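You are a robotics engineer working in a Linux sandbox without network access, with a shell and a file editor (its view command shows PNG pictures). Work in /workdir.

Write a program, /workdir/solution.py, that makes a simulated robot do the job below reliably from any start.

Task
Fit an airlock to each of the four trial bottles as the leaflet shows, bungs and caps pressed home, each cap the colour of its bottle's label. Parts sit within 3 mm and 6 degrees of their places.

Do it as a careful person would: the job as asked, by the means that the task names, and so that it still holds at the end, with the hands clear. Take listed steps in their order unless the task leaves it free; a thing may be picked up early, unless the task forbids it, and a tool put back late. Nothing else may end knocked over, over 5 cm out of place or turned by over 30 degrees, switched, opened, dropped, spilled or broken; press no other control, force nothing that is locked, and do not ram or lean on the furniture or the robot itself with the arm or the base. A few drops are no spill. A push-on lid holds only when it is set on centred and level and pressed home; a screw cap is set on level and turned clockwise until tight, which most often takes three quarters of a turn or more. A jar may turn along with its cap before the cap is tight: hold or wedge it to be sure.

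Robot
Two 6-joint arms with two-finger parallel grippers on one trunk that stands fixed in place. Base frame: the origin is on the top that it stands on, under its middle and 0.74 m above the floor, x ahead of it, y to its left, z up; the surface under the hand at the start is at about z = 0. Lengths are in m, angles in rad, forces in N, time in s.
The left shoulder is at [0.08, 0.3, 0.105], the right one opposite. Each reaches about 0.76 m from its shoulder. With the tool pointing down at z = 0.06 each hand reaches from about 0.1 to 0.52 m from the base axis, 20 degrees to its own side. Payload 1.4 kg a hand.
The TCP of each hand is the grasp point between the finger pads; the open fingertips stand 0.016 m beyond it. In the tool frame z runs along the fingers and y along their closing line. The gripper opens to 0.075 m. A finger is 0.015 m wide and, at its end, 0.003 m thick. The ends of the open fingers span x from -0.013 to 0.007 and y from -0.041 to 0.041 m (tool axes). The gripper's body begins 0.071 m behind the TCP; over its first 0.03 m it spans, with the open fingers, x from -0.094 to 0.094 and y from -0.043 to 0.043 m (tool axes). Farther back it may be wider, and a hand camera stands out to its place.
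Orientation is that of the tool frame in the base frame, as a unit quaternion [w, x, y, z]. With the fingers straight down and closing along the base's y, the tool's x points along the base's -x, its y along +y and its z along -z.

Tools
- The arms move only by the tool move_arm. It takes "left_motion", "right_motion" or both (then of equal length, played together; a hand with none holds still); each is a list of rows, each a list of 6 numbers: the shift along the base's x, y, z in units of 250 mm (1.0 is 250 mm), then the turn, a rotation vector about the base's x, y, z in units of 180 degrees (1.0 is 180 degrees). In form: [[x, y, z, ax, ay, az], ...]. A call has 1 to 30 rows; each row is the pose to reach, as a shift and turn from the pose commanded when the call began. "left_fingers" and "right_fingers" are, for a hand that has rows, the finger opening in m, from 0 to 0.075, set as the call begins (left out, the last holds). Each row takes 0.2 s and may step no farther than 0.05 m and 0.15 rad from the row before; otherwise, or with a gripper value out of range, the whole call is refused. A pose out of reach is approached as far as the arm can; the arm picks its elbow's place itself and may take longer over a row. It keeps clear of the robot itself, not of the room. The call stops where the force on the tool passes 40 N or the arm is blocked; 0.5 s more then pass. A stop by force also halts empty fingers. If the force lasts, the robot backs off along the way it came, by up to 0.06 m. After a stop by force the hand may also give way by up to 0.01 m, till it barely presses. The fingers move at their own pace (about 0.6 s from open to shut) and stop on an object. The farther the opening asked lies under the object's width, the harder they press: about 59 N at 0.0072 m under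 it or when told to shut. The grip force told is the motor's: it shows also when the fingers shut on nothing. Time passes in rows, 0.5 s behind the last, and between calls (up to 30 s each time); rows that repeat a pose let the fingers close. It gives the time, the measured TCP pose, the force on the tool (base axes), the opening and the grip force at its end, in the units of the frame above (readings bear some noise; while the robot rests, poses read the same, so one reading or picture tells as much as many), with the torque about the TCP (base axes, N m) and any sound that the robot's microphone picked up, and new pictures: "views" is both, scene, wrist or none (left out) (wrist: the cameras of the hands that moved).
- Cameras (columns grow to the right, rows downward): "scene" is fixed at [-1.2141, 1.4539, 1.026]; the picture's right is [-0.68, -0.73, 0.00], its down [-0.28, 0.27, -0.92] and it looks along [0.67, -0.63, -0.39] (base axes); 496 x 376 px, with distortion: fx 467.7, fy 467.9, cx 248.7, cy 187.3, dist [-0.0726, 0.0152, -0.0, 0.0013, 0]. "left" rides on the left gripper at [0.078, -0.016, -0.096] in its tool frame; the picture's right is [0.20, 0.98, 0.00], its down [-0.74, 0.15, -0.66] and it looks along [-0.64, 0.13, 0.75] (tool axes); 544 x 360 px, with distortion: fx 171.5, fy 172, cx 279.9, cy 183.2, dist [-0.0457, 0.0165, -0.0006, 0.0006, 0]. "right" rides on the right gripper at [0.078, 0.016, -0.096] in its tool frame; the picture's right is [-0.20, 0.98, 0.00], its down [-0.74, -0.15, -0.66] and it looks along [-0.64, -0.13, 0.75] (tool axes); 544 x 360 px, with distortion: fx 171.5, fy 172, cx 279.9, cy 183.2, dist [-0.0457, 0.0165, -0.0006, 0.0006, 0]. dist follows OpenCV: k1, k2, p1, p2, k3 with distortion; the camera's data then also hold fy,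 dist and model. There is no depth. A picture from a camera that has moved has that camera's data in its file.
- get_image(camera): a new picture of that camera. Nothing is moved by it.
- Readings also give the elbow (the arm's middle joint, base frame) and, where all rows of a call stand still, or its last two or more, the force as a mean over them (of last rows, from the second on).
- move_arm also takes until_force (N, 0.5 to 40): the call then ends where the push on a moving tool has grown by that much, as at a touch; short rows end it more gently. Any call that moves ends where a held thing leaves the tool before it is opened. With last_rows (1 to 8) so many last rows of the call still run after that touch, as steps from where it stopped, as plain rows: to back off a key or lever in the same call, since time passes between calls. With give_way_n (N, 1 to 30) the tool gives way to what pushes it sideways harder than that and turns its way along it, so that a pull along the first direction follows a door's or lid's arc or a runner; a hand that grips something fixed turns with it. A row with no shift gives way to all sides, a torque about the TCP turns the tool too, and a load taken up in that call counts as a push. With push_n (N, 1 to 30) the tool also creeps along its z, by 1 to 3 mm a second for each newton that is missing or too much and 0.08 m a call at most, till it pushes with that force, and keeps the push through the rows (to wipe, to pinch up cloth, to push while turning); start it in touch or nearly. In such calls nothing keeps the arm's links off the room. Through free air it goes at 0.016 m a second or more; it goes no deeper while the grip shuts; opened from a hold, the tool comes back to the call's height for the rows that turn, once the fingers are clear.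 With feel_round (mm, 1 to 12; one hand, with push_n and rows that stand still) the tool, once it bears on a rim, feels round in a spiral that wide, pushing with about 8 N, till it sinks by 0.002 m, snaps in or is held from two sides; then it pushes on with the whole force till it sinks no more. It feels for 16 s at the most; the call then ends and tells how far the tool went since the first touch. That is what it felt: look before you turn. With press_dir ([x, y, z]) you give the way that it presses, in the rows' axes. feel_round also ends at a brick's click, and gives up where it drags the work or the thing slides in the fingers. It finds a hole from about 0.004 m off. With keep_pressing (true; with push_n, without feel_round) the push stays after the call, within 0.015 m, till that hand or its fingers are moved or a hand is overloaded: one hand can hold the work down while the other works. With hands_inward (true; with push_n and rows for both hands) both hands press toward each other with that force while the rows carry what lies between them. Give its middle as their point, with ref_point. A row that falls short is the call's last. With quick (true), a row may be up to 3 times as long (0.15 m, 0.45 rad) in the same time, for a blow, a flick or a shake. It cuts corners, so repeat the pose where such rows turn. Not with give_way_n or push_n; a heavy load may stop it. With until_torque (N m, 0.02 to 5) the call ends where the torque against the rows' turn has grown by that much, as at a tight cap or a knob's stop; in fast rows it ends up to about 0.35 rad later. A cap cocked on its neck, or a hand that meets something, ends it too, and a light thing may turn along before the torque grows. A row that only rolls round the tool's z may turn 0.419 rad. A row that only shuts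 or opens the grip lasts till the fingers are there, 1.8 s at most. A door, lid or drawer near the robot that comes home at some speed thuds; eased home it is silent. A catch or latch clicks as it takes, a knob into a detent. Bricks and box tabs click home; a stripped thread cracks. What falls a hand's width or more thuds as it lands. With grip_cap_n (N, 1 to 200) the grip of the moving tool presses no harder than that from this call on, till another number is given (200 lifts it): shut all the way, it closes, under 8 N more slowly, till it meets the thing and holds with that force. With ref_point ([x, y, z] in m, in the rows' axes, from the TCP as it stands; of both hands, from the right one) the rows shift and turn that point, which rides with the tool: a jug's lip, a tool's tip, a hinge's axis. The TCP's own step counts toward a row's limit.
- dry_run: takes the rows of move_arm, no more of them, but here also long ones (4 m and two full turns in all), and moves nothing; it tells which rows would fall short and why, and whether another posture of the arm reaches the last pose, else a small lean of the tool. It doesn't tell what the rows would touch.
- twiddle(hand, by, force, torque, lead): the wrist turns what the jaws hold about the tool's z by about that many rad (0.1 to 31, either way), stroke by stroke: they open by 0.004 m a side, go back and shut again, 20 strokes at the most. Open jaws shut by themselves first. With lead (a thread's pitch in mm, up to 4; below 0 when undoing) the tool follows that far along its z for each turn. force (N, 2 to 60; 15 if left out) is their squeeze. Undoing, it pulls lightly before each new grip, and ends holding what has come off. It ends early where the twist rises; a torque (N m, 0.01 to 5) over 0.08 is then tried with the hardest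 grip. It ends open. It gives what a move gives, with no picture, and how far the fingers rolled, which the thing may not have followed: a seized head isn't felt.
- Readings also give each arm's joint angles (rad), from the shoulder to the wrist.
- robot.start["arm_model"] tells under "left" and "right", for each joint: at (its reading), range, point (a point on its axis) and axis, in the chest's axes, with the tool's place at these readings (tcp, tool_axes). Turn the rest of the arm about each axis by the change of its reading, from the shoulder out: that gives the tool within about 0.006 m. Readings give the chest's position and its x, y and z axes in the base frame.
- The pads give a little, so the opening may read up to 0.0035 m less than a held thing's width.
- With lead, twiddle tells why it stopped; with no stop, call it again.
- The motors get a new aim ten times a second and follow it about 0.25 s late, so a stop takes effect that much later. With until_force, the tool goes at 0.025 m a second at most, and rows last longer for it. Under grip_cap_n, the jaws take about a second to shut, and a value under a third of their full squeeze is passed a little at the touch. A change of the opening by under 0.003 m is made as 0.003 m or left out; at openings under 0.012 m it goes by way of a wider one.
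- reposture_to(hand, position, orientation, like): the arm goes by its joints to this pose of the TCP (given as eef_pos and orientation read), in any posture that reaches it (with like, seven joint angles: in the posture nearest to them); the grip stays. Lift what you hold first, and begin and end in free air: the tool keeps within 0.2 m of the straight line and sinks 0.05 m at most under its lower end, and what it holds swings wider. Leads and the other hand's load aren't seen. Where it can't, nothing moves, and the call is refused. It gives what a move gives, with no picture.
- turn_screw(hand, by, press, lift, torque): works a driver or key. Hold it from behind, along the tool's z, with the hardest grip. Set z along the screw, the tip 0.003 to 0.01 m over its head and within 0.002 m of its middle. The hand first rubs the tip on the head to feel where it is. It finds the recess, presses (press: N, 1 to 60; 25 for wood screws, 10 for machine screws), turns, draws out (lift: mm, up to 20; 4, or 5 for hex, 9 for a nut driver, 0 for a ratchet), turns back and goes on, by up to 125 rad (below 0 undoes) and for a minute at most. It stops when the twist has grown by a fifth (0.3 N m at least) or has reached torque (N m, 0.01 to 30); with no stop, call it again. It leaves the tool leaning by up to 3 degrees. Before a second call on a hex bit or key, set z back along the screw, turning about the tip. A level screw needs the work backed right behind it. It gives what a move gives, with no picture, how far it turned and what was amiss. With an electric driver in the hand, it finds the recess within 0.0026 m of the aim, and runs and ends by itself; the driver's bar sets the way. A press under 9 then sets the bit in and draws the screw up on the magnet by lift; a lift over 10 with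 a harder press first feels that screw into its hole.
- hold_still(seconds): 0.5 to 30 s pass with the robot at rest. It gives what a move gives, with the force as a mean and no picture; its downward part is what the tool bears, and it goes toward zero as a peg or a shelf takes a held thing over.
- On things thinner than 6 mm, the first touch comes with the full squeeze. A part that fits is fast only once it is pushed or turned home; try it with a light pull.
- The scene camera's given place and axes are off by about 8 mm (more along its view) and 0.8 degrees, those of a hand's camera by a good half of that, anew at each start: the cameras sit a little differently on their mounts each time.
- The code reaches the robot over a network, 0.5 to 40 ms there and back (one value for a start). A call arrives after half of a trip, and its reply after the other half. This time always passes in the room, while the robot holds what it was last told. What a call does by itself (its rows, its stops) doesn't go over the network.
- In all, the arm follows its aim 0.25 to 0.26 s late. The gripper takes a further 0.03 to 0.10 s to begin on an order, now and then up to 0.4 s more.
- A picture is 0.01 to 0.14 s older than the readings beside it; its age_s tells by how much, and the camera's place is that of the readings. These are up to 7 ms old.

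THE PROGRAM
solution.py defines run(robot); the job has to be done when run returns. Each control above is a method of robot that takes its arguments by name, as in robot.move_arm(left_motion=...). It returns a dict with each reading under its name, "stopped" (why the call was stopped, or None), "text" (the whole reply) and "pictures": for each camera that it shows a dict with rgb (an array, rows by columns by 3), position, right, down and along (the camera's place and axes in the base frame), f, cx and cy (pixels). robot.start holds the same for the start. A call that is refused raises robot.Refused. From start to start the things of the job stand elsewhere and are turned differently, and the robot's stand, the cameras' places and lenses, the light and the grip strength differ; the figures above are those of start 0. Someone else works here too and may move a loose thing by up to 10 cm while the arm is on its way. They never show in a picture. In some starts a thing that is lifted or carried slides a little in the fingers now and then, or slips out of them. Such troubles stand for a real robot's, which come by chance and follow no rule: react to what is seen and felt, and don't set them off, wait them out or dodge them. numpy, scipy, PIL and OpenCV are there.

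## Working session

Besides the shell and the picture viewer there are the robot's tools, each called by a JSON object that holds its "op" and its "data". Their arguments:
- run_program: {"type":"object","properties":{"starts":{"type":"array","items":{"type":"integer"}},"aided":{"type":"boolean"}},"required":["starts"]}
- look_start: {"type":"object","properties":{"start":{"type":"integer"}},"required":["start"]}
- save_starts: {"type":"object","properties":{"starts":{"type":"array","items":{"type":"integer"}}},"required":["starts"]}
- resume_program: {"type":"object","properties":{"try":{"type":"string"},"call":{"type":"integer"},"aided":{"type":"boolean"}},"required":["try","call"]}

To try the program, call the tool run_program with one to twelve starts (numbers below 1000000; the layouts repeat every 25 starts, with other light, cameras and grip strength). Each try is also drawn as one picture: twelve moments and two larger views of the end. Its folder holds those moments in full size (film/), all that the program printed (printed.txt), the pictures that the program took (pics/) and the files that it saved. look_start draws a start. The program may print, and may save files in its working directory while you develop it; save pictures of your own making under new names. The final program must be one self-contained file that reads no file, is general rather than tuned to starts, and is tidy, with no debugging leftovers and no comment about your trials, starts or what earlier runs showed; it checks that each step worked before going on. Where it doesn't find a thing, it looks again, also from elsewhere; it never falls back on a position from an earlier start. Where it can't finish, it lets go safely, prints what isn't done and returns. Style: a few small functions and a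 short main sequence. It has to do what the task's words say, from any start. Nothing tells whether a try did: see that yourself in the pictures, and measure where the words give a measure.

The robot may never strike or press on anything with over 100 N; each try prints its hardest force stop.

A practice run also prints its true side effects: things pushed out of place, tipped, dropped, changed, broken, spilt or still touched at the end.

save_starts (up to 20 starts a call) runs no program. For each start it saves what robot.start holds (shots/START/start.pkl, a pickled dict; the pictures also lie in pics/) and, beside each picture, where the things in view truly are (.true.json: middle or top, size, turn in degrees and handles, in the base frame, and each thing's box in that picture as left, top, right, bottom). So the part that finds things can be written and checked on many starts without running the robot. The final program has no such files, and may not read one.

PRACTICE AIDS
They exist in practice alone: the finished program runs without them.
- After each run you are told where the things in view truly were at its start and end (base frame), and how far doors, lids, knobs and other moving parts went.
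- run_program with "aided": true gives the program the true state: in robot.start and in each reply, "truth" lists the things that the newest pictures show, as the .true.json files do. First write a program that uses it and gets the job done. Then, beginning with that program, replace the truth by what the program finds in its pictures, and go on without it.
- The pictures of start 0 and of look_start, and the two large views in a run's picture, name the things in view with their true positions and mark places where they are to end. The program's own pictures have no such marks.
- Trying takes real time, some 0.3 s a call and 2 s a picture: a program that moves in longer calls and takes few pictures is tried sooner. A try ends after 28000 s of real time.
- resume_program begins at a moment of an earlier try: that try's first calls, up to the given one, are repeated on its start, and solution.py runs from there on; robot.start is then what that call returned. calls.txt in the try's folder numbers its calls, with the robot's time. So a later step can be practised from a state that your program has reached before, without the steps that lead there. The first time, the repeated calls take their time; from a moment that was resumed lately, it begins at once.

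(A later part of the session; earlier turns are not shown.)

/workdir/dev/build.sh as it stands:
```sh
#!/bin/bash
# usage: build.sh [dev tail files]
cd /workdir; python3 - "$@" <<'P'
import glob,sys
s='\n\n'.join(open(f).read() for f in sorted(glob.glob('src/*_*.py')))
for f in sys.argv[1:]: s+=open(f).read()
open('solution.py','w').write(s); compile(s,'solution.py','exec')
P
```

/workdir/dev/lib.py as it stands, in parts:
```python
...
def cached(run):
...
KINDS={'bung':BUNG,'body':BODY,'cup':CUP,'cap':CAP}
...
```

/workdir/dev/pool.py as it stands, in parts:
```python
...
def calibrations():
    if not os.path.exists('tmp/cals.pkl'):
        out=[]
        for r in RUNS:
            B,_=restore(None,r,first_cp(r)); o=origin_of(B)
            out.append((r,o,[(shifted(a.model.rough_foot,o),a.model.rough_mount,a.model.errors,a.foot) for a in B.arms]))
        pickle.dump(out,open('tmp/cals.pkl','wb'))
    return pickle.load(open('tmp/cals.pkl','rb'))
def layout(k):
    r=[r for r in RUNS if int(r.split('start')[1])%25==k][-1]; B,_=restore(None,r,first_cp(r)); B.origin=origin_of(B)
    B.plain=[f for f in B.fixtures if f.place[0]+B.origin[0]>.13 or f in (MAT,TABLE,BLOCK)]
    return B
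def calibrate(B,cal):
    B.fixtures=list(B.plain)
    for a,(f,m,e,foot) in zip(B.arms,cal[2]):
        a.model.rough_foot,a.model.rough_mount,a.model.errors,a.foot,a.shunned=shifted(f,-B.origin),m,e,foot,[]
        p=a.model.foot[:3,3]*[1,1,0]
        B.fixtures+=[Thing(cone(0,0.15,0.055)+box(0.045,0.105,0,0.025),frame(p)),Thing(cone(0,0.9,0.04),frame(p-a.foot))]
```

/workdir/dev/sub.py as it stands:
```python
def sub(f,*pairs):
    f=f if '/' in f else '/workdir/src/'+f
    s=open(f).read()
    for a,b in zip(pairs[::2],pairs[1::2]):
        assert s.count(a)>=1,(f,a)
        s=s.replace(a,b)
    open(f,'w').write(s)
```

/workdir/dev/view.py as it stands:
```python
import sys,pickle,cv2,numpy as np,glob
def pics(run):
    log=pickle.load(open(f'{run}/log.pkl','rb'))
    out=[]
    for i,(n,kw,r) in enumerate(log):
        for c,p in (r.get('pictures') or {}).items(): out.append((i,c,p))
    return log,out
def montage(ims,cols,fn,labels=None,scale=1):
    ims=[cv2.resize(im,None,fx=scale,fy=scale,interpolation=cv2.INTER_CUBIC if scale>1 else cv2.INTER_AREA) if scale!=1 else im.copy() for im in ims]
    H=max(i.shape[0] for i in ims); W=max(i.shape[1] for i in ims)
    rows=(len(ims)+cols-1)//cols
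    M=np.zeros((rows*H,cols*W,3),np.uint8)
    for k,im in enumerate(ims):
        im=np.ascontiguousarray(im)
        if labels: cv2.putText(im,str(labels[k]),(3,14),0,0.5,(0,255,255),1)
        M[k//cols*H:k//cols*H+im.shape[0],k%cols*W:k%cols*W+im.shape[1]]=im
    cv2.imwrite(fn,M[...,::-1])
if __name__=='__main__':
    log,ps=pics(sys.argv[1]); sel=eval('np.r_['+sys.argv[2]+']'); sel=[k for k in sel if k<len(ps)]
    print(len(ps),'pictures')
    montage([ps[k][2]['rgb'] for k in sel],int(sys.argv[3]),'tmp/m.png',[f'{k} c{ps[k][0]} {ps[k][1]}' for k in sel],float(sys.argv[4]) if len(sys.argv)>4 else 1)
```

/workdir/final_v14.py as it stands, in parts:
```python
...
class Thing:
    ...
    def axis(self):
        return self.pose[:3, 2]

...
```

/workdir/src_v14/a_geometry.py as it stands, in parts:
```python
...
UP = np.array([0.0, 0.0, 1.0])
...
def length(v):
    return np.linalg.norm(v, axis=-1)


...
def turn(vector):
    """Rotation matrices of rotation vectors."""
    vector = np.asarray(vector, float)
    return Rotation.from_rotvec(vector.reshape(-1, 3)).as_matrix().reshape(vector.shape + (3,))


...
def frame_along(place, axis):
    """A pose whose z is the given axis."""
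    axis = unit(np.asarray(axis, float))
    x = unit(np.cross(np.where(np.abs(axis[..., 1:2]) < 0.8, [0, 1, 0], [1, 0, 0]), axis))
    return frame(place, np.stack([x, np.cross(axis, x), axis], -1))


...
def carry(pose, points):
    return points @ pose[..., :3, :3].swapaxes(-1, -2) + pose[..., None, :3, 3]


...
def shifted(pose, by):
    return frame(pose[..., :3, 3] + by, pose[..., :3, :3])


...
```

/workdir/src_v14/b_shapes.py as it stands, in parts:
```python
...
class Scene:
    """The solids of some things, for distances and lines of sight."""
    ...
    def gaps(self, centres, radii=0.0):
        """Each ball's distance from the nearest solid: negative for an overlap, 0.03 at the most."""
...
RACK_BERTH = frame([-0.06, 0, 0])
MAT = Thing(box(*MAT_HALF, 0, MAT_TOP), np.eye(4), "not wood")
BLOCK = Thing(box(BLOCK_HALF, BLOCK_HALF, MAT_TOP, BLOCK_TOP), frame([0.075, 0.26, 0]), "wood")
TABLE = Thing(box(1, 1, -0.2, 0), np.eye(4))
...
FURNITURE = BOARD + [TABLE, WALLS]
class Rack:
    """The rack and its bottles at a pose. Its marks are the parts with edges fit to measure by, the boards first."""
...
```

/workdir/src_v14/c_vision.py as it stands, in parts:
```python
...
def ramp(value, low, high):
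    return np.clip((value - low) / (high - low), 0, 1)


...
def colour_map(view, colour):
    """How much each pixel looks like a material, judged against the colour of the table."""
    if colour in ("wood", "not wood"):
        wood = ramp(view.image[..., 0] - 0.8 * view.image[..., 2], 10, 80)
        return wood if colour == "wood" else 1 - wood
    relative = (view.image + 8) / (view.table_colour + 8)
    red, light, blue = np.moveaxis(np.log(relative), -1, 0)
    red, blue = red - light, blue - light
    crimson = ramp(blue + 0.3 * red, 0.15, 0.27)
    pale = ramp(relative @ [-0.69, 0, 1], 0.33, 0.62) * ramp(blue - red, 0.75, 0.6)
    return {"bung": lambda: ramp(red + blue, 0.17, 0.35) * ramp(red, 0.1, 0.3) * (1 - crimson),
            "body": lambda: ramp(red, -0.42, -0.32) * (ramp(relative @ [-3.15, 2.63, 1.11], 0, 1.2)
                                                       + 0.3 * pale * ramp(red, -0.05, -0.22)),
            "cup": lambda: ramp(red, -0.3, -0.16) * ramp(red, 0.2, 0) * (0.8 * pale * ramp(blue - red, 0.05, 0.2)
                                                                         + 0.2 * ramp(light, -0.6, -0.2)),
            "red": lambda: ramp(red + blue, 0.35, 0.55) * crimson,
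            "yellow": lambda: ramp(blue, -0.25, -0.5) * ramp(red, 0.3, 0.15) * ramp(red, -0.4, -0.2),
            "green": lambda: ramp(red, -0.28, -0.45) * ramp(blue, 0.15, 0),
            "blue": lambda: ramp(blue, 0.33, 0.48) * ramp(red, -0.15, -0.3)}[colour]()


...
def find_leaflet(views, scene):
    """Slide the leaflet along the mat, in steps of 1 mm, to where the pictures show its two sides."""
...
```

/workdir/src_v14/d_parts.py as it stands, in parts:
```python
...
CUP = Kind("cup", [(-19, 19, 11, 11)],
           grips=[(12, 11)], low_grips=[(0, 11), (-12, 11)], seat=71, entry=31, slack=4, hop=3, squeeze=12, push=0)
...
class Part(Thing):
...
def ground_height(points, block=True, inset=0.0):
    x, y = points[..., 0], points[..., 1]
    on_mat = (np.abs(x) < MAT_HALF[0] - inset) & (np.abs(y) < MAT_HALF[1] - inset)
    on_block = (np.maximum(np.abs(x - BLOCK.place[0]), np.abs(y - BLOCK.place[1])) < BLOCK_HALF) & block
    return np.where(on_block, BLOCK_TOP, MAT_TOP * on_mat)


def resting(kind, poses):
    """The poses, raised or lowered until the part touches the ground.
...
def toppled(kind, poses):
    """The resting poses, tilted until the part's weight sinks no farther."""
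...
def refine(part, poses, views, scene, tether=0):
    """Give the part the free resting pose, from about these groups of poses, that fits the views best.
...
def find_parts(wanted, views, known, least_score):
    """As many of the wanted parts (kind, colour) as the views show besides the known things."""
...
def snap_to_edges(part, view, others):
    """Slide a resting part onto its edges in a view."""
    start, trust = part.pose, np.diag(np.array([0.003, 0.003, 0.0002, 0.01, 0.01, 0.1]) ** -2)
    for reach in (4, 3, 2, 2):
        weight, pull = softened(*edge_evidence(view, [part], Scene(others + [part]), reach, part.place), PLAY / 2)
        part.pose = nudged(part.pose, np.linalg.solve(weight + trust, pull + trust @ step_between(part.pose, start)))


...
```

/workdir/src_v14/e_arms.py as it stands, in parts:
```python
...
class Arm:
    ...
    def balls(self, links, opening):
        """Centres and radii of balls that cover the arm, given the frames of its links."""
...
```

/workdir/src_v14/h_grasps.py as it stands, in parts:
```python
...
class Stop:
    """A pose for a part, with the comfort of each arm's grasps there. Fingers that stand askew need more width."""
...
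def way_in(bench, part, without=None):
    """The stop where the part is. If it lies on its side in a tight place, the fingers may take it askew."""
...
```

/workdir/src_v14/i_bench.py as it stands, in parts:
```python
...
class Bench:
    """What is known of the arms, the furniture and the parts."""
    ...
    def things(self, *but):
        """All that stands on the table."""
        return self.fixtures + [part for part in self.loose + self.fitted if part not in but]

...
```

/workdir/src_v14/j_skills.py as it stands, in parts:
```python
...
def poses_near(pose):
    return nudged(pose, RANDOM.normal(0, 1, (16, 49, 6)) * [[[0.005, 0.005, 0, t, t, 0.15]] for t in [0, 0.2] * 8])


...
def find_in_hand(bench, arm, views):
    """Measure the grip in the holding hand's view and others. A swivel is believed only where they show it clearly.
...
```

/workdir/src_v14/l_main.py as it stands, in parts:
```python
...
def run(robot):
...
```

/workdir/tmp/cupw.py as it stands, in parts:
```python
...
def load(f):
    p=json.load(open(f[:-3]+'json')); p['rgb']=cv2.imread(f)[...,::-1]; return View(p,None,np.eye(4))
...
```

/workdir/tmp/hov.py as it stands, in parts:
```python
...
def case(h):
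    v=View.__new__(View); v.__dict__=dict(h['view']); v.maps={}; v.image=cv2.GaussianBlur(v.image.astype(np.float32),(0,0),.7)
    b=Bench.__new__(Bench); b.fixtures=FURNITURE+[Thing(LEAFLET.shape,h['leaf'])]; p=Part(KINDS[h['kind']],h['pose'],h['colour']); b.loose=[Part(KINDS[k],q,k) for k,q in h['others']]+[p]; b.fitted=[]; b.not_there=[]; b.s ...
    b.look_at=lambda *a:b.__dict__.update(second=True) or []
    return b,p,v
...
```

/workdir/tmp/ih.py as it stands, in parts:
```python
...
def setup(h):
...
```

```bash
cd /workdir; cat tmp/det.py; cat tmp/hov4.py; cat tmp/hand.py | head -40; cat tmp/ihs.py | head -30
```

```text
import os; os.environ['OMP_NUM_THREADS']=os.environ['OPENBLAS_NUM_THREADS']='1'
import sys; sys.path.insert(0,'dev')
from lib import *
import lib
from multiprocessing import Pool
def one(run):
    cv2.setNumThreads(1); views,P,M,_=cached(run); t=time.time(); fx=FURNITURE+[find_leaflet(views,Scene(FURNITURE))]
    exec(os.environ.get('X',''),globals()); F=find_parts(ALL_PARTS,views,fx,.33); W=list(ALL_PARTS); [W.remove((p.kind,p.colour)) for p in F]; F+=find_parts(W,views,fx+F,.33); s=''; lo={}; used=[]
    for p in F: p.score=match(p,p.pose[None],views,view_weights(views,p.place,Scene(fx)),.0015)[0]
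    pickle.dump([(p.kind.name,p.colour,p.pose) for p in F],open('cache/det'+run[-3:]+'.pkl','wb'))
    for k,c,c0,tilt,yaw in P:
        f=[p for p in F if p.colour==c]; p=min(f,key=lambda p:length(p.place-c0)) if f else None
        if p is None or length(p.place-c0)>.02:
            q=Part(globals()[k.upper()],frame(c0),c); sc=refine(q,rough_poses(q.kind,c0),views,Scene(fx))
            s+=f' MISSED {c} {(c0*1000).round()} t{tilt} (local {sc:.2f} e{length(q.place-c0)*1000:.0f});'; continue
        used.append(p); tl=np.degrees(np.arccos(p.axis[2].clip(-1,1))); e=length(p.place-c0)*1000; lo[k]=min(lo.get(k,9),p.score)
        if e>4.5 or (abs(tl-tilt) if k in('bung','body') or FLIP else min(abs(tl-tilt),abs(180-tl-tilt)))>7: s+=f' {c} {(c0*1000).round()} e{e:.0f} t{tilt}/{tl:.0f};'
    s+=''.join(f' EXTRA {p.colour} {(p.place*1000).round()} {p.score:.2f};' for p in F if p not in used)
    for k in ('body','cup'):
        rf=lib.refine; G=[]; lib.refine=lambda p,*a:G.append((rf(p,*a),p)) or G[-1][0]; find_parts([(KINDS[k],k)],views,fx+F,9); lib.refine=rf
        g=max(G,key=lambda g:g[0],default=(0,))
        if g[0]>.2: s+=f' ghost {k} {g[0]:.2f}{(g[1].place*1000).round()}'
    return f'{run[-3:]} {time.time()-t:.0f}s leaf {fx[-1].place[1]*1000:.0f} min '+' '.join(f'{lo.get(k,0):.2f}' for k in('bung','body','cup','cap'))+s
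FLIP=len(sys.argv)>2
if __name__=='__main__':
    for s in Pool(2).imap(one,surveys(sys.argv[1])): print(s,flush=True)
import sys; sys.path.insert(0,'tmp')
from hov import *
import lib
def one(run):
    cv2.setNumThreads(1); out=[]
    for h in build(run):
        if h['kind'] not in KS or length(h['pose'][:3,3]-h['true'])>.012: continue
        b,p,v=case(h); others=Scene(b.things(p)); k=p.kind; old=p.pose
        good=refine0(p,poses_near(old),[v],others,tether=0)
        r=copy(p); t=time.process_time(); rival=lib.refine(r,lib.rough_poses(k,k.bulk(old)+np.r_[RANDOM.normal(0,.003,2),0]),[v],others,tether=0)
        out.append((h['run'],h['n'],k.name,h['tilt']>30,good-rival,r.axis@p.axis,time.process_time()-t))
    return out
refine0=refine; KS=sys.argv[2].split()
if __name__=='__main__':
    from multiprocessing import Pool
    for code in sys.argv[3:]:
        exec(code,lib.__dict__)
        R=sum(Pool(2).map(one,sorted(r for p in sys.argv[1].split(',') for r in glob.glob(f'runs/{p}*'))),[])
        print(code[:150],'t %.2f'%np.mean([r[6] for r in R]))
        for key in sorted({r[2:4] for r in R}):
            Q=[r for r in R if r[2:4]==key]; print('  ',key,len(Q),'worse',sum(r[4]>.04 for r in Q),'better',sum(r[4]<-.02 for r in Q),'other axis',sum((r[5] if key[0]!='cup' else abs(r[5]))<.9 for r in Q))
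import sys; sys.path.insert(0,'dev'); sys.path.insert(0,'tmp')
from cal import *
C={};W={}
for h in('left','right'):
    cal,V=load('runs/006_start2',(.355,0),h); cal.fit(V[:9],S,[28,22,16,12,9,6,4,3,2,2]); C[h]=cal; W[h]=V
    for v in V[9:]: v.pose=cal.camera(v.joints)
ext=[v for v in W['right'] if 31<=v.k<=40]
xs=np.arange(-.15,.12,.001); ys=np.arange(-.11,.11,.001); zs=np.arange(-.27,.03,.001)
G=np.stack(np.meshgrid(xs,ys,zs,indexing='ij'),-1).reshape(-1,3).astype(np.float32)
keep=np.arange(len(G))
for v,own in [(v,0) for v in ext]+[(v,1) for v in W['left'] if v.k in(11,16)]:
    T=C['left'].tool(joints_for(read_pose(v.r,'left')))
    m=(v.image.max(2)<(115 if own else 95)).astype(np.uint8)
    m=cv2.morphologyEx(m,cv2.MORPH_CLOSE,np.ones((3,3)))
    if not own: m=cv2.dilate(m,np.ones((2,2)))
    P=carry(T,G[keep]); u=v.project(P).round().astype(int); z=(P-v.eye)@v.pose[:3,2]
    ins=(u[:,0]>=0)&(u[:,0]<544)&(u[:,1]>=0)&(u[:,1]<360)&(z>.03)
    ok=~ins; ok[ins]=m[u[ins,1],u[ins,0]]>0
    keep=keep[ok]
O=np.zeros(len(G),bool); O[keep]=1; O=O.reshape(len(xs),len(ys),len(zs)); np.save('tmp/occ.npy',np.packbits(O))
def pan(A,a,b):
    im=cv2.resize(np.where(A>0,200-np.minimum(A*3,170),255).astype(np.uint8),None,fx=3,fy=3,interpolation=cv2.INTER_NEAREST); im=np.dstack([im]*3)
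    for i,t in enumerate(np.round(a*1000).astype(int)):
        if t%20==0: im[i*3+1,::2]=(255,0,0); cv2.putText(im,str(t),(0,i*3),0,.4,(0,0,255))
    for i,t in enumerate(np.round(b*1000).astype(int)):
        if t%20==0: im[::2,i*3+1]=(255,0,0); cv2.putText(im,str(t),(i*3,12),0,.4,(0,0,255))
    return im
montage([pan(O.sum(1).T,zs,xs),pan(O.sum(0).T,zs,ys)],2,'tmp/m.png')
for z in (.014,.01,.005,0,-.005,-.01,-.02,-.03,-.04,-.05,-.06,-.07,-.08,-.09,-.1,-.12,-.14):
    k=np.argmin(abs(zs-z)); s=''
    for sg in(1,-1):
        i,j=np.nonzero(O[:,:,k]&(sg*ys>0)[None]&(xs<.03)[:,None])
        if len(i): s+=f'  x {1000*xs[i].min():.0f}..{1000*xs[i].max():.0f} y {1000*ys[j].min():.0f}..{1000*ys[j].max():.0f}'
    print(z,s)
import sys; sys.path.insert(0,'tmp')
from ih import *
from multiprocessing import Pool
def load(run):
    fn=f'cache/ih_{run}.pkl'
    if not os.path.exists(fn):
        H=[h for h in hand_cases(f'runs/{run}') if len(h['views'])==2 and h['true'] and (h['n']<400 or 'start116' not in run)]
        for h in H: h['views']=[{**v.__dict__,'image':None} for v in h['views']]
        pickle.dump(H,open(fn,'wb'))
    H=pickle.load(open(fn,'rb'))
    for h in H:
        V=[]
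        for d in h['views']: v=View.__new__(View); v.__dict__=d; v.image=cv2.GaussianBlur(v.rgb.astype(np.float32),(0,0),.7); V.append(v)
        h['views']=V
    return H
def one(run):
    cv2.setNumThreads(1); out=[]
    for h in load(run):
        b,arm,V=setup(h); find_in_hand(b,arm,V); e,tl=err(h,arm.load); out.append((run[-3:],h['n'],h['kind'],e,tl,h['true']['tilt']))
    return out
def stats(runs,show=2.2):
    R=sum(Pool(2).map(one,runs),[])
    for k in KINDS:
        E=np.array([r[3] for r in R if r[2]==k]); T=np.array([r[4]-r[5] for r in R if r[2]==k])
        if len(E): print(' ',k,len(E),'mean',E.mean(0).round(1),'rms xy %.2f z %.2f tilt %.2f'%(np.sqrt((E[:,:2]**2).sum(1).mean()),np.sqrt((E[:,2]**2).mean()),np.sqrt((T**2).mean())),*[f'{r[0]}/{r[1]}:{length(r[3][:2]):.1f}' for r in R if r[2]==k and length(r[3][:2])>show])
if __name__=='__main__':
    runs=[os.path.basename(r) for p in sys.argv[1].split(',') for r in sorted(glob.glob(f'runs/{p}'))]
    for s in sys.argv[2:] or ['']:
        exec(s,lib.__dict__); print(s); stats(runs)
```

```bash
cd /workdir
cat tmp/hov.py; cat tmp/ih.py | head -30; ls cache | grep -v "^det\|^0[0-2]\|^first" | tr '\n' ' '
```

```text
# cache of hover views: (run,n,kind,colour,view dict,planned place,truth(centre,tilt),others)
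import os; os.environ['OMP_NUM_THREADS']=os.environ['OPENBLAS_NUM_THREADS']='1'
import sys,re; sys.path.insert(0,'dev')
from lib import *
import lib
exec(open('dev/tail_log.py').read())
def build(run):
    name=os.path.basename(run); fn=f'cache/hov_{name}.pkl'
    if os.path.exists(fn): return pickle.load(open(fn,'rb'))
    log=pickle.load(open(run+'/log.pkl','rb')); cps=sorted(int(f.split('cp')[-1][:-4]) for f in glob.glob(run+'/cp*')); out=[]; plan_=None
    for l in open(run+'/trace.txt').read().splitlines():
        m=re.match(r'c(\d+) t\d+ plan (\w+) (\w+) \[(.*?)\]',l)
        if m:
            n0=int(m[1]); side,col,pl=m[2],m[3],np.array(m[4].split(),float)/1000
            n=next((i for i in range(n0+1,min(n0+9,len(log))) if log[i][0]=='get_image'),None)
            if n is None or log[n][1]['camera']!=side: continue
            cp=max(c for c in cps if c<=n0); B,_=restore(None,name,cp); arm=B.arms[side=='right']; o=board_origin(B)
            ps=[p for p in B.loose if p.colour==col and length(p.place-pl)<.002]
            if not ps: continue
            r=log[n][2]; last=next(log[i][2] for i in range(n,0,-1) if 'left_eef_pos' in log[i][2])
            for a in B.arms: a.take(last); a.load=None
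            class R:
                def get_image(s,camera): return r
            arm.robot=R(); v=B.look(arm); T=[t for t in r.get('truth',[]) if t['name'].endswith(ps[0].kind.name) and (ps[0].kind is not CAP or t['name'].startswith(col))]
            if not T: continue
            t=min(T,key=lambda t:length(np.array(t['centre'])-o-pl))
            out.append(dict(run=name[-3:],n=n,kind=ps[0].kind.name,colour=col,pose=ps[0].pose,view={**v.__dict__,'image':r['pictures'][side]['rgb'],'maps':{}},true=np.array(t['centre'])-o,tilt=t['tilt'],leaf=[f for f in B.fixtures if len(f.shape.solids)==1 and abs(f.pose[0,2])>.3][0].pose,others=[(p.kind.name,p.pose) for p in B.loose+B.fitted if p is not ps[0]]))
    pickle.dump(out,open(fn,'wb')); return out
def case(h):
    v=View.__new__(View); v.__dict__=dict(h['view']); v.maps={}; v.image=cv2.GaussianBlur(v.image.astype(np.float32),(0,0),.7)
    b=Bench.__new__(Bench); b.fixtures=FURNITURE+[Thing(LEAFLET.shape,h['leaf'])]; p=Part(KINDS[h['kind']],h['pose'],h['colour']); b.loose=[Part(KINDS[k],q,k) for k,q in h['others']]+[p]; b.fitted=[]; b.not_there=[]; b.strictness=1
    b.look_at=lambda *a:b.__dict__.update(second=True) or []
    return b,p,v
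def one(run):
    cv2.setNumThreads(1); out=[]; rf=lib.refine; S=[]
    lib.refine=lambda *a,**k:S.append(rf(*a,**k)) or S[-1]
    for h in build(run):
        if h['kind'] not in KIND: continue
        b,p,v=case(h); S.clear()
        try: look_closely(b,p,v); ok=1
        except Trouble: ok=0
        tl=np.degrees(np.arccos(p.axis[2].clip(-1,1)))
        out.append((h['run'],h['n'],h['kind'],h['tilt'],S[0],ok,length(p.place-h['true'])*1000,abs(tl-h['tilt']),length(h['pose'][:3,3]-h['true'])*1000))
    lib.refine=rf; return out
if __name__=='__main__':
    from multiprocessing import Pool
    KIND=sys.argv[2]; runs=sorted(r for p in sys.argv[1].split(',') for r in glob.glob(f'runs/{p}*'))
    for s in sys.argv[3:] or ['']:
        exec(s,lib.__dict__); R=sum(Pool(2).map(one,runs),[]); print(s[:100])
        for k in KINDS:
            for nm,Q in (('standing',[r for r in R if r[2]==k and r[3]<30]),('lying',[r for r in R if r[2]==k and r[3]>=30])):
                G=[r for r in Q if r[8]<15]
                if G: print(' ',k,nm,len(G),'score min/med %.2f %.2f'%(min(r[4] for r in G),np.median([r[4] for r in G])),'err med %.1f rms %.1f'%(np.median([r[6] for r in G]),np.sqrt(np.mean([r[6]**2 for r in G]))),*[f'{r[0]}/{r[1]}:s{r[4]:.2f},e{r[6]:.0f},t{r[7]:.0f}' for r in G if r[6]>3.3 or r[4]<.36 or r[7]>8],'GONE',*[f'{r[0]}/{r[1]}:s{r[4]:.2f},d{r[8]:.0f},e{r[6]:.0f}' for r in Q if r[8]>=15])
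import os; os.environ['OMP_NUM_THREADS']=os.environ['OPENBLAS_NUM_THREADS']='1'
import sys; sys.path.insert(0,'dev')
from lib import *
import lib
class FA(Arm):
    def __init__(s,h):
        s.T=h['tool']; s.opening=h['opening']; s.load=Part(KINDS[h['kind']],s.T@h['old'],h['colour']); s.grip=h['old'].copy()
        class M: mount=h['mount'] if 'mount' in h else inverse(s.T)@[v for v in h['views'] if v.cam==h['side']][0].pose
        s.model=M
    tool=property(lambda s:s.T)
def setup(h):
    arm=FA(h); b=Bench.__new__(Bench); b.fixtures=list(FURNITURE); b.loose=[]; b.fitted=[]
    for t in h['truth']:
        for k in (BUNG,BODY,CAP):
            for n in NECKS:
                if t['name'].endswith(k.name) and length(np.array(t['centre'])-h['origin']-n-k.seat*UP)<.003: b.fitted.append(Part(k,frame(n+k.seat*UP),k.name))
    if 'fitted' in h: b.fitted=[Part(KINDS[k],p,k) for k,p in h['fitted']]
    V=sorted(h['views'],key=lambda v:v.cam!=h['side'])
    for v in V:
        if not hasattr(v,'pose0'):
            v.pose0=v.pose; arm.blank_out(v,arm.tool)
            if v.cam!=h['side']:
                o=FA(h); o.T=v.pose@inverse(frame([.078,.016 if v.cam=='right' else -.016,-.096],np.array([[-.2,.98,0],[-.74,-.15,-.66],[-.64,-.13,.75]] if v.cam=='right' else [[.2,.98,0],[-.74,.15,-.66],[-.64,.13,.75]]).T)); o.opening=.045; o.blank_out(v,o.tool)
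        v.pose=v.pose0
    return b,arm,V
def err(h,part):
    return (part.place+h['origin']-h['true']['centre'])*1000,np.degrees(np.arccos(part.axis[2].clip(-1,1)))
if __name__=='__main__':
  for run in sys.argv[1].split(','):
    for h in hand_cases(glob.glob(f'runs/{run}*')[0]):
bore.pkl free_029_start101.pkl free_029_start106.pkl free_029_start107.pkl free_029_start111.pkl free_029_start113.pkl free_029_start119.pkl free_029_start121.pkl free_029_start122.pkl hov_020_start100.pkl hov_022_start105.pkl hov_022_start106.pkl hov_022_start109.pkl hov_022_start114.pkl hov_022_start117.pkl hov_022_start118.pkl hov_022_start119.pkl hov_022_start120.pkl hov_022_start121.pkl hov_022_start122.pkl hov_022_start123.pkl hov_022_start124.pkl hov_028_start101.pkl hov_028_start102.pkl hov_028_start104.pkl hov_028_start106.pkl hov_028_start111.pkl hov_028_start116.pkl hov_028_start117.pkl hov_028_start118.pkl hov_028_start120.pkl hov_028_start121.pkl hov_028_start122.pkl hov_028_start124.pkl hov_029_start101.pkl hov_029_start102.pkl hov_029_start103.pkl hov_029_start104.pkl hov_029_start106.pkl hov_029_start107.pkl hov_029_start111.pkl hov_029_start113.pkl hov_029_start117.pkl hov_029_start119.pkl hov_029_start121.pkl hov_029_start122.pkl hov_032_start100.pkl hov_032_start106.pkl hov_032_start107.pkl hov_032_start108.pkl hov_032_start109.pkl hov_032_start110.pkl hov_032_start112.pkl hov_032_start114.pkl hov_032_start115.pkl hov_032_start121.pkl hov_032_start122.pkl hov_032_start123.pkl hov_036_start100.pkl hov_036_start104.pkl hov_036_start106.pkl hov_036_start108.pkl hov_036_start109.pkl hov_036_start112.pkl hov_036_start115.pkl hov_036_start117.pkl hov_036_start120.pkl hov_036_start121.pkl hov_036_start123.pkl hov_036_start124.pkl ih_020_start100.pkl ih_020_start116.pkl ih_020_start117.pkl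 ih_020_start118.pkl ih_022_start105.pkl ih_022_start106.pkl ih_022_start109.pkl ih_022_start114.pkl ih_022_start117.pkl ih_022_start118.pkl ih_022_start119.pkl ih_022_start120.pkl ih_022_start121.pkl ih_022_start122.pkl ih_022_start123.pkl ih_022_start124.pkl ih_028_start104.pkl ih_028_start106.pkl ih_028_start111.pkl ih_028_start116.pkl ih_028_start117.pkl ih_028_start118.pkl ih_028_start120.pkl ih_028_start121.pkl ih_028_start122.pkl ih_028_start124.pkl ih_029_start101.pkl ih_029_start102.pkl ih_029_start103.pkl ih_029_start104.pkl ih_029_start106.pkl ih_029_start107.pkl ih_029_start111.pkl ih_029_start113.pkl ih_029_start117.pkl ih_029_start119.pkl ih_029_start121.pkl ih_029_start122.pkl ins_029_start101.pkl ins_029_start102.pkl ins_029_start103.pkl ins_029_start104.pkl ins_029_start106.pkl ins_029_start107.pkl ins_029_start111.pkl ins_029_start113.pkl ins_029_start117.pkl ins_029_start119.pkl ins_029_start121.pkl ins_029_start122.pkl 
```

```bash
cd /workdir; export PYTHONPATH=dev:tmp:$PYTHONPATH; cat > tmp/cupreg.py <<'P'
import os; os.environ['OMP_NUM_THREADS']=os.environ['OPENBLAS_NUM_THREADS']='1'
import lib
from lib import *
RK=Rack(RACK_BERTH); lib.NECKS=RK.necks; lib.FURNITURE+=RK.things; Bench.rack=RK
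import hov,ih,ihs
from multiprocessing import Pool
old_map=lib.colour_map
def variant(a,k,lo=.07,hi=.18,dark=-.8):
    def f(view,colour):
        m=old_map(view,colour)
        if colour!='cup' or not a: return m
        red,light,blue=np.moveaxis(np.log((view.image+8)/(view.table_colour+8)),-1,0); red,blue=red-light,blue-light
        s=ramp(blue-red,lo,hi)*ramp(blue-red,.42,.32)*ramp(light,dark,dark+.3)*ramp(red,-.3,-.16)*ramp(red,.2,0)
        if k: s=cv2.morphologyEx(s,cv2.MORPH_OPEN,np.ones((k,k)))
        return np.maximum(m,a*s)
    lib.colour_map=f
def det(run):
    cv2.setNumThreads(1); views,P,M,_=cached(run); fx=FURNITURE+[find_leaflet(views,Scene(FURNITURE))]
    fx+=[Part(KINDS[k],p,c) for k,c,p in pickle.load(open('cache/det'+run[-3:]+'.pkl','rb')) if k!='cup']; res=[]
    for V in VAR:
        variant(*V); [v.maps.clear() for v in views]
        rf=lib.refine; G=[]; lib.refine=lambda p,*a:G.append((rf(p,*a),p)) or G[-1][0]; find_parts([(CUP,'cup')]*4,views,fx,9); lib.refine=rf
        C=[p for p in P if p[0]=='cup']; out=[]
        for _,_,c,tilt,_ in C:
            s,p=max([g for g in G if length(g[1].place-c)<.025],key=lambda g:g[0],default=(0,None))
            out.append((run[-3:],ground_height(c)==0,tilt>30,s,length(p.place-c)*1000 if p else 99))
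        res.append((out,max([g[0] for g in G if min(length(g[1].place-c[2]) for c in C)>.03] ,default=0) if len(C)==4 else 0))
    return res
def close(fn):
    cv2.setNumThreads(1); H=[h for h in pickle.load(open(fn,'rb')) if h['kind']=='cup' and length(h['pose'][:3,3]-h['true'])<.012]; res=[]
    for V in VAR:
        variant(*V); out=[]
        for h in H:
            b,p,v=hov.case(h); o=b.things(p); s=refine(p,poses_near(p.pose),[v],Scene(o),tether=10); snap_to_edges(p,v,o)
            out.append((h['run'],ground_height(h['true'])==0,h['tilt']>30,s,length(p.place-h['true'])*1000))
        res.append(out)
    return res
def hand(fn):
    cv2.setNumThreads(1); H=[h for h in ihs.load(fn[9:-4]) if h['kind']=='cup']; res=[]
    for V in VAR:
        variant(*V); out=[]
        for h in H:
            b,arm,W=ih.setup(h); [v.maps.clear() for v in W]; s=find_in_hand(b,arm,W)[0]; e,tl=ih.err(h,arm.load); out.append((s,length(e[:2]),abs(tl-h['true']['tilt'])))
        res.append(out)
    return res
def show(R):
    for key in sorted({r[1:3] for r in R}):
        Q=np.array([r[3:] for r in R if r[1:3]==key]); print('   ','wood' if key[0] else 'mat ','lying' if key[1] else 'stand',len(Q),'score',np.percentile(Q[:,0],[0,10,50]).round(2).tolist(),'err',np.percentile(Q[:,1],[50,90,100]).round(1).tolist())
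if __name__=='__main__':
    VAR=eval(sys.argv[2]); what=sys.argv[1]
    with Pool(2,maxtasksperchild=1) as P:
        R=P.map(*{'det':(det,[f[:-4] for f in sorted(glob.glob('cache/0*_start*.pkl'))]),'close':(close,sorted(glob.glob('cache/hov_*'))),'hand':(hand,sorted(glob.glob('cache/ih_02[89]*')))}[what],chunksize=1)
    for i,V in enumerate(VAR):
        print(V)
        if what=='det': show(sum((r[i][0] for r in R),[])); print('    ghosts',np.sort([r[i][1] for r in R])[-6:].round(2).tolist())
        elif what=='close': show(sum((r[i] for r in R),[]))
        else: Q=np.array(sum((r[i] for r in R),[])); print('   ',len(Q),np.percentile(Q,[5,50,90,100],axis=0).T.round(2).tolist())
P
ulimit -v 3000000; time timeout 550 python3 tmp/cupreg.py close '[(0,0),(.55,0),(.55,5),(.8,5)]'
```

```text
(0, 0)
    mat  stand 202 score [0.33, 0.48, 0.68] err [1.7, 2.8, 6.3]
    mat  lying 1 score [0.82, 0.82, 0.82] err [2.7, 2.7, 2.7]
    wood stand 6 score [0.4, 0.42, 0.49] err [3.3, 3.8, 4.0]
    wood lying 56 score [0.42, 0.56, 0.73] err [2.8, 4.1, 6.6]
(0.55, 0)
    mat  stand 202 score [0.53, 0.67, 0.76] err [1.7, 2.9, 6.2]
    mat  lying 1 score [0.82, 0.82, 0.82] err [2.7, 2.7, 2.7]
    wood stand 6 score [0.65, 0.65, 0.68] err [2.9, 3.1, 3.3]
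    wood lying 56 score [0.6, 0.65, 0.75] err [2.5, 3.6, 4.4]
(0.55, 5)
    mat  stand 202 score [0.5, 0.67, 0.76] err [1.7, 2.9, 6.2]
    mat  lying 1 score [0.82, 0.82, 0.82] err [2.8, 2.8, 2.8]
    wood stand 6 score [0.64, 0.64, 0.68] err [2.9, 3.2, 3.3]
    wood lying 56 score [0.56, 0.65, 0.75] err [2.7, 3.8, 4.9]
(0.8, 5)
    mat  stand 202 score [0.55, 0.73, 0.8] err [1.7, 2.9, 6.2]
    mat  lying 1 score [0.82, 0.82, 0.82] err [2.7, 2.7, 2.7]
    wood stand 6 score [0.71, 0.72, 0.75] err [2.9, 3.1, 3.3]
    wood lying 56 score [0.6, 0.66, 0.77] err [2.6, 3.6, 4.8]
real	0m50.767s
user	1m34.393s
sys	0m3.799s
```

```bash
cd /workdir; export PYTHONPATH=dev:tmp:$PYTHONPATH; ulimit -v 3000000; time timeout 570 python3 tmp/cupreg.py det '[(0,0),(.55,0),(.55,5),(.8,5)]'
```

```text
(0, 0)
    mat  stand 81 score [0.4, 0.51, 0.68] err [1.1, 2.2, 5.6]
    wood stand 3 score [0.64, 0.64, 0.64] err [1.4, 1.7, 1.8]
    wood lying 16 score [0.47, 0.54, 0.69] err [1.8, 2.6, 3.6]
    ghosts [0.27, 0.28, 0.3, 0.33, 0.36, 0.43]
(0.55, 0)
    mat  stand 81 score [0.45, 0.59, 0.73] err [1.1, 1.8, 5.1]
    wood stand 3 score [0.68, 0.69, 0.71] err [1.5, 1.6, 1.6]
    wood lying 16 score [0.51, 0.59, 0.73] err [1.6, 2.4, 2.8]
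    ghosts [0.26, 0.29, 0.29, 0.31, 0.36, 0.43]
(0.55, 5)
    mat  stand 81 score [0.45, 0.58, 0.73] err [1.2, 2.1, 5.1]
    wood stand 3 score [0.67, 0.68, 0.69] err [1.4, 1.8, 1.9]
    wood lying 16 score [0.5, 0.58, 0.7] err [1.6, 2.4, 4.1]
    ghosts [0.27, 0.27, 0.27, 0.29, 0.3, 0.44]
(0.8, 5)
    mat  stand 81 score [0.46, 0.62, 0.76] err [1.2, 2.0, 5.3]
    wood stand 3 score [0.71, 0.71, 0.74] err [1.5, 1.8, 1.8]
    wood lying 16 score [0.49, 0.58, 0.71] err [1.7, 2.1, 3.0]
    ghosts [0.31, 0.31, 0.31, 0.32, 0.33, 0.45]
real	5m10.175s
user	9m40.116s
sys	0m10.921s
```

```bash
cd /workdir; export PYTHONPATH=dev:tmp:$PYTHONPATH; ulimit -v 3000000; time timeout 550 python3 tmp/cupreg.py hand '[(0,0),(.55,0),(.8,0)]';  timeout 100 python3 tmp/cupreg.py close '[(.7,0),(.85,0)]'
```

```text
(0, 0)
    95 [[0.37, 0.56, 0.71, 0.83], [0.13, 0.59, 1.19, 9.02], [0.14, 0.81, 4.32, 178.05]]
(0.55, 0)
    95 [[0.37, 0.56, 0.72, 0.83], [0.14, 0.59, 1.25, 8.96], [0.18, 0.74, 4.21, 178.12]]
(0.8, 0)
    95 [[0.4, 0.57, 0.72, 0.83], [0.17, 0.58, 1.25, 9.16], [0.08, 0.78, 3.99, 178.16]]
(0.7, 0)
    mat  stand 202 score [0.56, 0.72, 0.79] err [1.7, 2.9, 6.2]
    mat  lying 1 score [0.82, 0.82, 0.82] err [2.7, 2.7, 2.7]
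    wood stand 6 score [0.69, 0.7, 0.73] err [2.8, 3.1, 3.3]
    wood lying 56 score [0.64, 0.67, 0.76] err [2.5, 3.6, 4.3]
(0.85, 0)
    mat  stand 202 score [0.59, 0.74, 0.8] err [1.7, 2.9, 6.6]
    mat  lying 1 score [0.82, 0.82, 0.82] err [2.7, 2.7, 2.7]
    wood stand 6 score [0.72, 0.73, 0.77] err [2.9, 3.1, 3.3]
    wood lying 56 score [0.62, 0.67, 0.78] err [2.5, 3.5, 4.3]
real	4m0.509s
user	7m20.472s
sys	0m6.767s
```

```bash
cd /workdir; export PYTHONPATH=dev:tmp:$PYTHONPATH; ulimit -v 3000000; time timeout 570 python3 tmp/cupreg.py det '[(.7,0),(.85,0)]'
```

```text
(0.7, 0)
    mat  stand 81 score [0.46, 0.61, 0.75] err [1.1, 2.0, 4.8]
    wood stand 3 score [0.72, 0.72, 0.74] err [1.5, 1.6, 1.7]
    wood lying 16 score [0.52, 0.59, 0.74] err [1.7, 2.2, 3.0]
    ghosts [0.31, 0.31, 0.32, 0.32, 0.32, 0.47]
(0.85, 0)
    mat  stand 81 score [0.46, 0.63, 0.76] err [1.1, 1.9, 4.9]
    wood stand 3 score [0.75, 0.75, 0.75] err [1.6, 1.7, 1.8]
    wood lying 16 score [0.51, 0.59, 0.72] err [1.5, 2.0, 2.9]
    ghosts [0.36, 0.36, 0.37, 0.37, 0.37, 0.46]
real	3m50.729s
user	6m24.520s
sys	0m9.281s
```

```bash
cd /workdir; export PYTHONPATH=dev:tmp:$PYTHONPATH; ulimit -v 3000000; cat > tmp/cupgone.py <<'P'
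from cupreg import *
def gone(fn):
    cv2.setNumThreads(1); H=[h for h in pickle.load(open(fn,'rb')) if h['kind']=='cup']; out=[]; rg=np.random.default_rng(1)
    for h in H*2:
        d=turn(rg.uniform(0,6.3)*UP)[:,0]*.055; row=[]
        for V in [(0,0),(.65,0)]:
            variant(*V); b,p,v=hov.case(h); p.pose=resting(CUP,shifted(p.pose,d)); row.append(refine(p,poses_near(p.pose),[v],Scene(b.things(p)),tether=10))
        out.append(row)
    return out
if __name__=='__main__':
    with Pool(2,maxtasksperchild=1) as P: R=np.array(sum(P.map(gone,sorted(glob.glob('cache/hov_*')),chunksize=1),[]))
    print(len(R),np.percentile(R,[50,90,99,100],axis=0).T.round(2).tolist())
P
timeout 500 python3 tmp/cupgone.py
python3 - <<'P'
from sub import sub
sub('c_vision.py','''            "cup": lambda: ramp(red, -0.3, -0.16) * ramp(red, 0.2, 0) * (0.8 * pale * ramp(blue - red, 0.05, 0.2)
                                                                         + 0.2 * ramp(light, -0.6, -0.2)),
''','''            "cup": lambda: ramp(red, -0.3, -0.16) * ramp(red, 0.2, 0) * np.maximum(white, 0.65 * shaded_white),
''','''    return {"bung": lambda''','''    white = 0.8 * pale * ramp(blue - red, 0.05, 0.2) + 0.2 * ramp(light, -0.6, -0.2)
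    shaded_white = ramp(blue - red, 0.07, 0.18) * ramp(blue - red, 0.42, 0.32) * ramp(light, -0.8, -0.5)
    return {"bung": lambda''')
P
python3 tmp/cupw.py 076_start901 '[556,559,562,567]' >/dev/null
```

```text
546 [[0.0, 0.08, 0.28, 0.56], [0.0, 0.08, 0.24, 0.66]]
```

View /workdir/tmp/m.png

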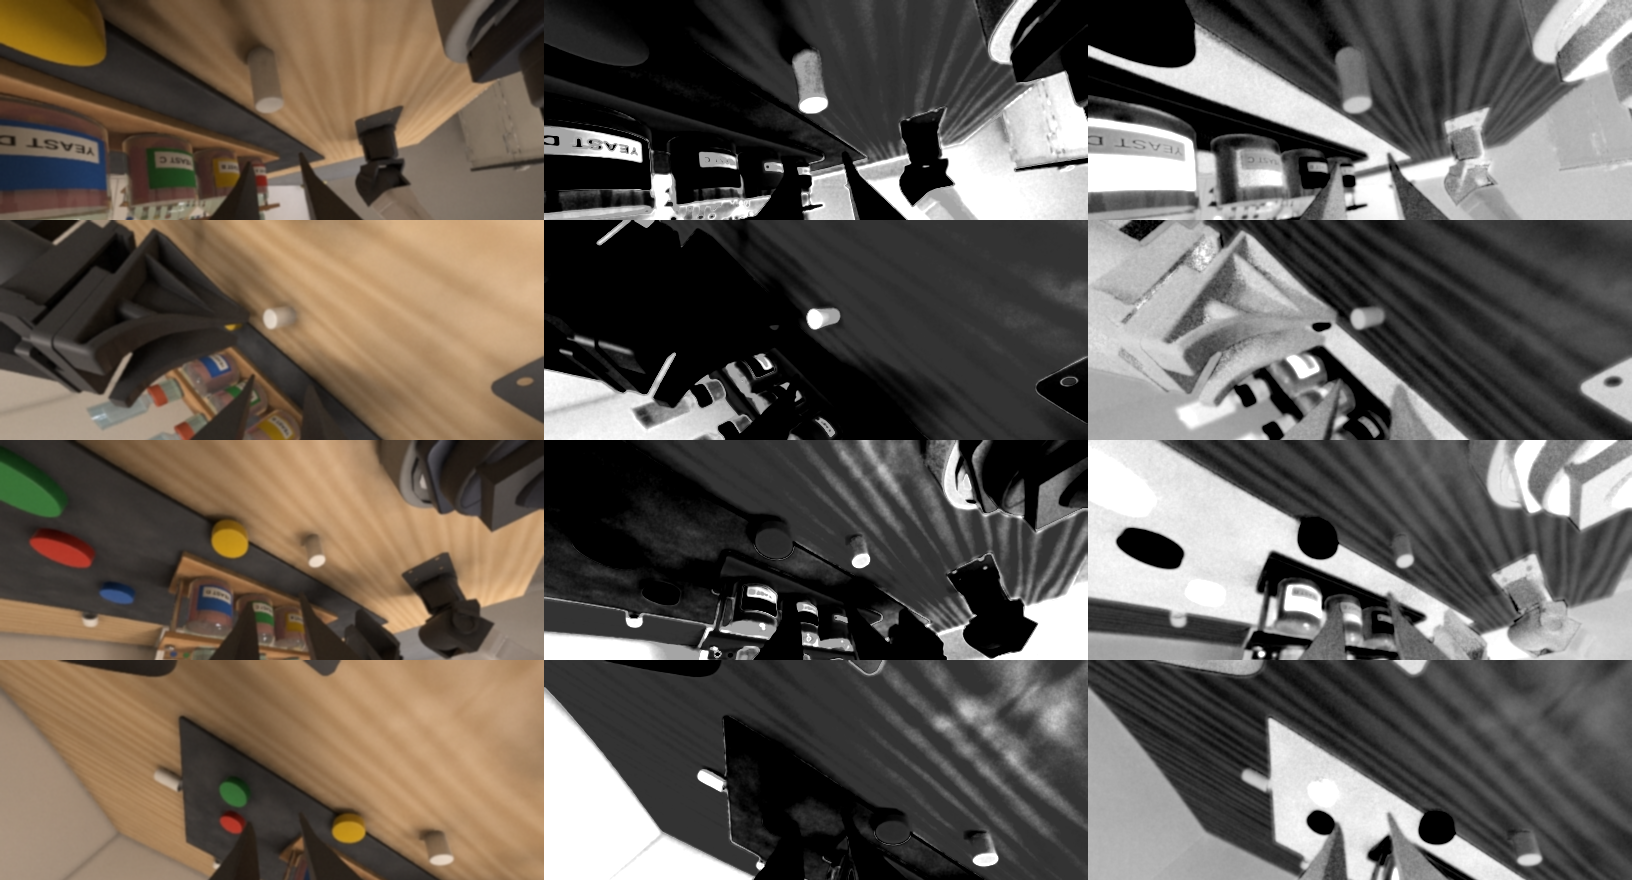

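```bash
cd /workdir; export PYTHONPATH=dev:tmp:$PYTHONPATH; ulimit -v 3000000; cat > tmp/mc.py <<'P'
import os; os.environ['OMP_NUM_THREADS']=os.environ['OPENBLAS_NUM_THREADS']='1'
from pool import *
from multiprocessing import Pool
C=calibrations()
def places():
    out=[]
    for k in range(25):
        B=layout(k); out+=[(k,p.kind.name,p.place,p.axis,B.origin) for p in B.loose]
    return out
def job(k):
    B=layout(k); rg=np.random.default_rng(k); out=[]
    Q=[q for q in PL if q[2][0]<-.13 or length(q[2][:2])>.42]
    for i in rg.permutation(len(Q))[:60]:
        _,kind,pl,ax,_=Q[i]; kind=KINDS[kind]; calibrate(B,C[rg.integers(len(C))])
        pose=toppled(kind,resting(kind,frame_along(pl+rg.normal(0,.008,3),turn(rg.uniform(0,6.3)*UP)@ax)[None]))[0]
        p=Part(kind,pose,kind.name); B.loose=[p]
        S=Scene([t for t in B.fixtures if t not in(MAT,TABLE,BLOCK)])
        if S.gaps(carry(pose,kind.balls[:,:3]),kind.balls[:,3]).min()<0: continue
        e0=Stop(B,p,pose).ease.max(); e1=way_in(B,p).ease.max() if e0<.15 else e0
        out.append((kind.name,p.place+B.origin,p.place,p.axis,e0,e1))
    return out
PL=places()
if __name__=='__main__':
    for kd in KINDS:
        X=np.array([q[2] for q in PL if q[1]==kd]); print(kd,len(X),X.min(0)*1000,X.max(0)*1000)
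    print(len([q for q in PL if q[2][0]<-.13 or length(q[2][:2])>.42]),len(PL))
    with Pool(2,maxtasksperchild=1) as P: R=sum(P.map(job,range(25),chunksize=1),[])
    pickle.dump(R,open('tmp/mc.pkl','wb'))
    print(len(R),'plain<.02',sum(r[4]<.02 for r in R),'skew<.02',sum(r[5]<.02 for r in R))
    for r in R:
        if r[5]<.02: print(r[0],r[1]*1000,r[2][:2]*1000,r[3],'%.3f'%r[5])
P
time timeout 1500 python3 tmp/mc.py > tmp/mc.txt 2>&1; cat tmp/mc.txt
```

```text
Still running in the background as job /tmp/bash_jobs.1000/c866d9ade4f0 (pid 7115).
```

```bash
cd /workdir; head -6 tmp/mc.txt; tail -n +7 tmp/mc.txt | sort | head -70
```

```text
bung 100 [-190.1 -119.4   15.3] [190.1 439.6  24.6]
body 99 [-224.9  155.    16.8] [226.7 483.3  55. ]
cup 100 [-189.1 -406.2   11. ] [197.7 101.6  28.1]
cap 100 [-166.6 -394.3   12.3] [ 169.1 -113.6   16.5]
79 399
1455 plain<.02 4 skew<.02 1
cup [ 130.9 -251.8   11. ] [-174.1 -201.8] [ 0.3 -0.9  0. ] 0.000
```

```bash
cd /workdir; dev/build.sh; cp solution.py final_v14.py; rm -rf src_v14; cp -r src src_v14; md5sum solution.py; awk 'length>120' solution.py | wc -l; python3 -m pyflakes solution.py 2>&1 | head -3; head -24 solution.py; grep -n -i "start [0-9]\|trial\|debug\|truth\|open(" solution.py
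```

```text
1091aef58eda4d164b2b6cdfe57ae950  solution.py
0
python3.13: No module named pyflakes
"""Fits an airlock to each of the four trial bottles: first the bungs, then the bodies, the cups and the caps.

Both hands look round, which calibrates the arms against the work board and finds the parts and the labels.
Each part is measured again before it is taken, lined up over its bottle in the view of both hands, brought home
and checked. After any trouble the hands are emptied, the parts are looked for anew and the step is tried again.
"""
import itertools
import re
from contextlib import suppress
from copy import copy

import cv2
import numpy as np
from scipy.linalg import block_diag
from scipy.spatial.transform import Rotation

# ---------------------------------------------------------------------------- geometry

UP = np.array([0.0, 0.0, 1.0])
RANDOM = np.random.default_rng(0)


def length(v):
    return np.linalg.norm(v, axis=-1)
1:"""Fits an airlock to each of the four trial bottles: first the bungs, then the bodies, the cups and the caps.
```

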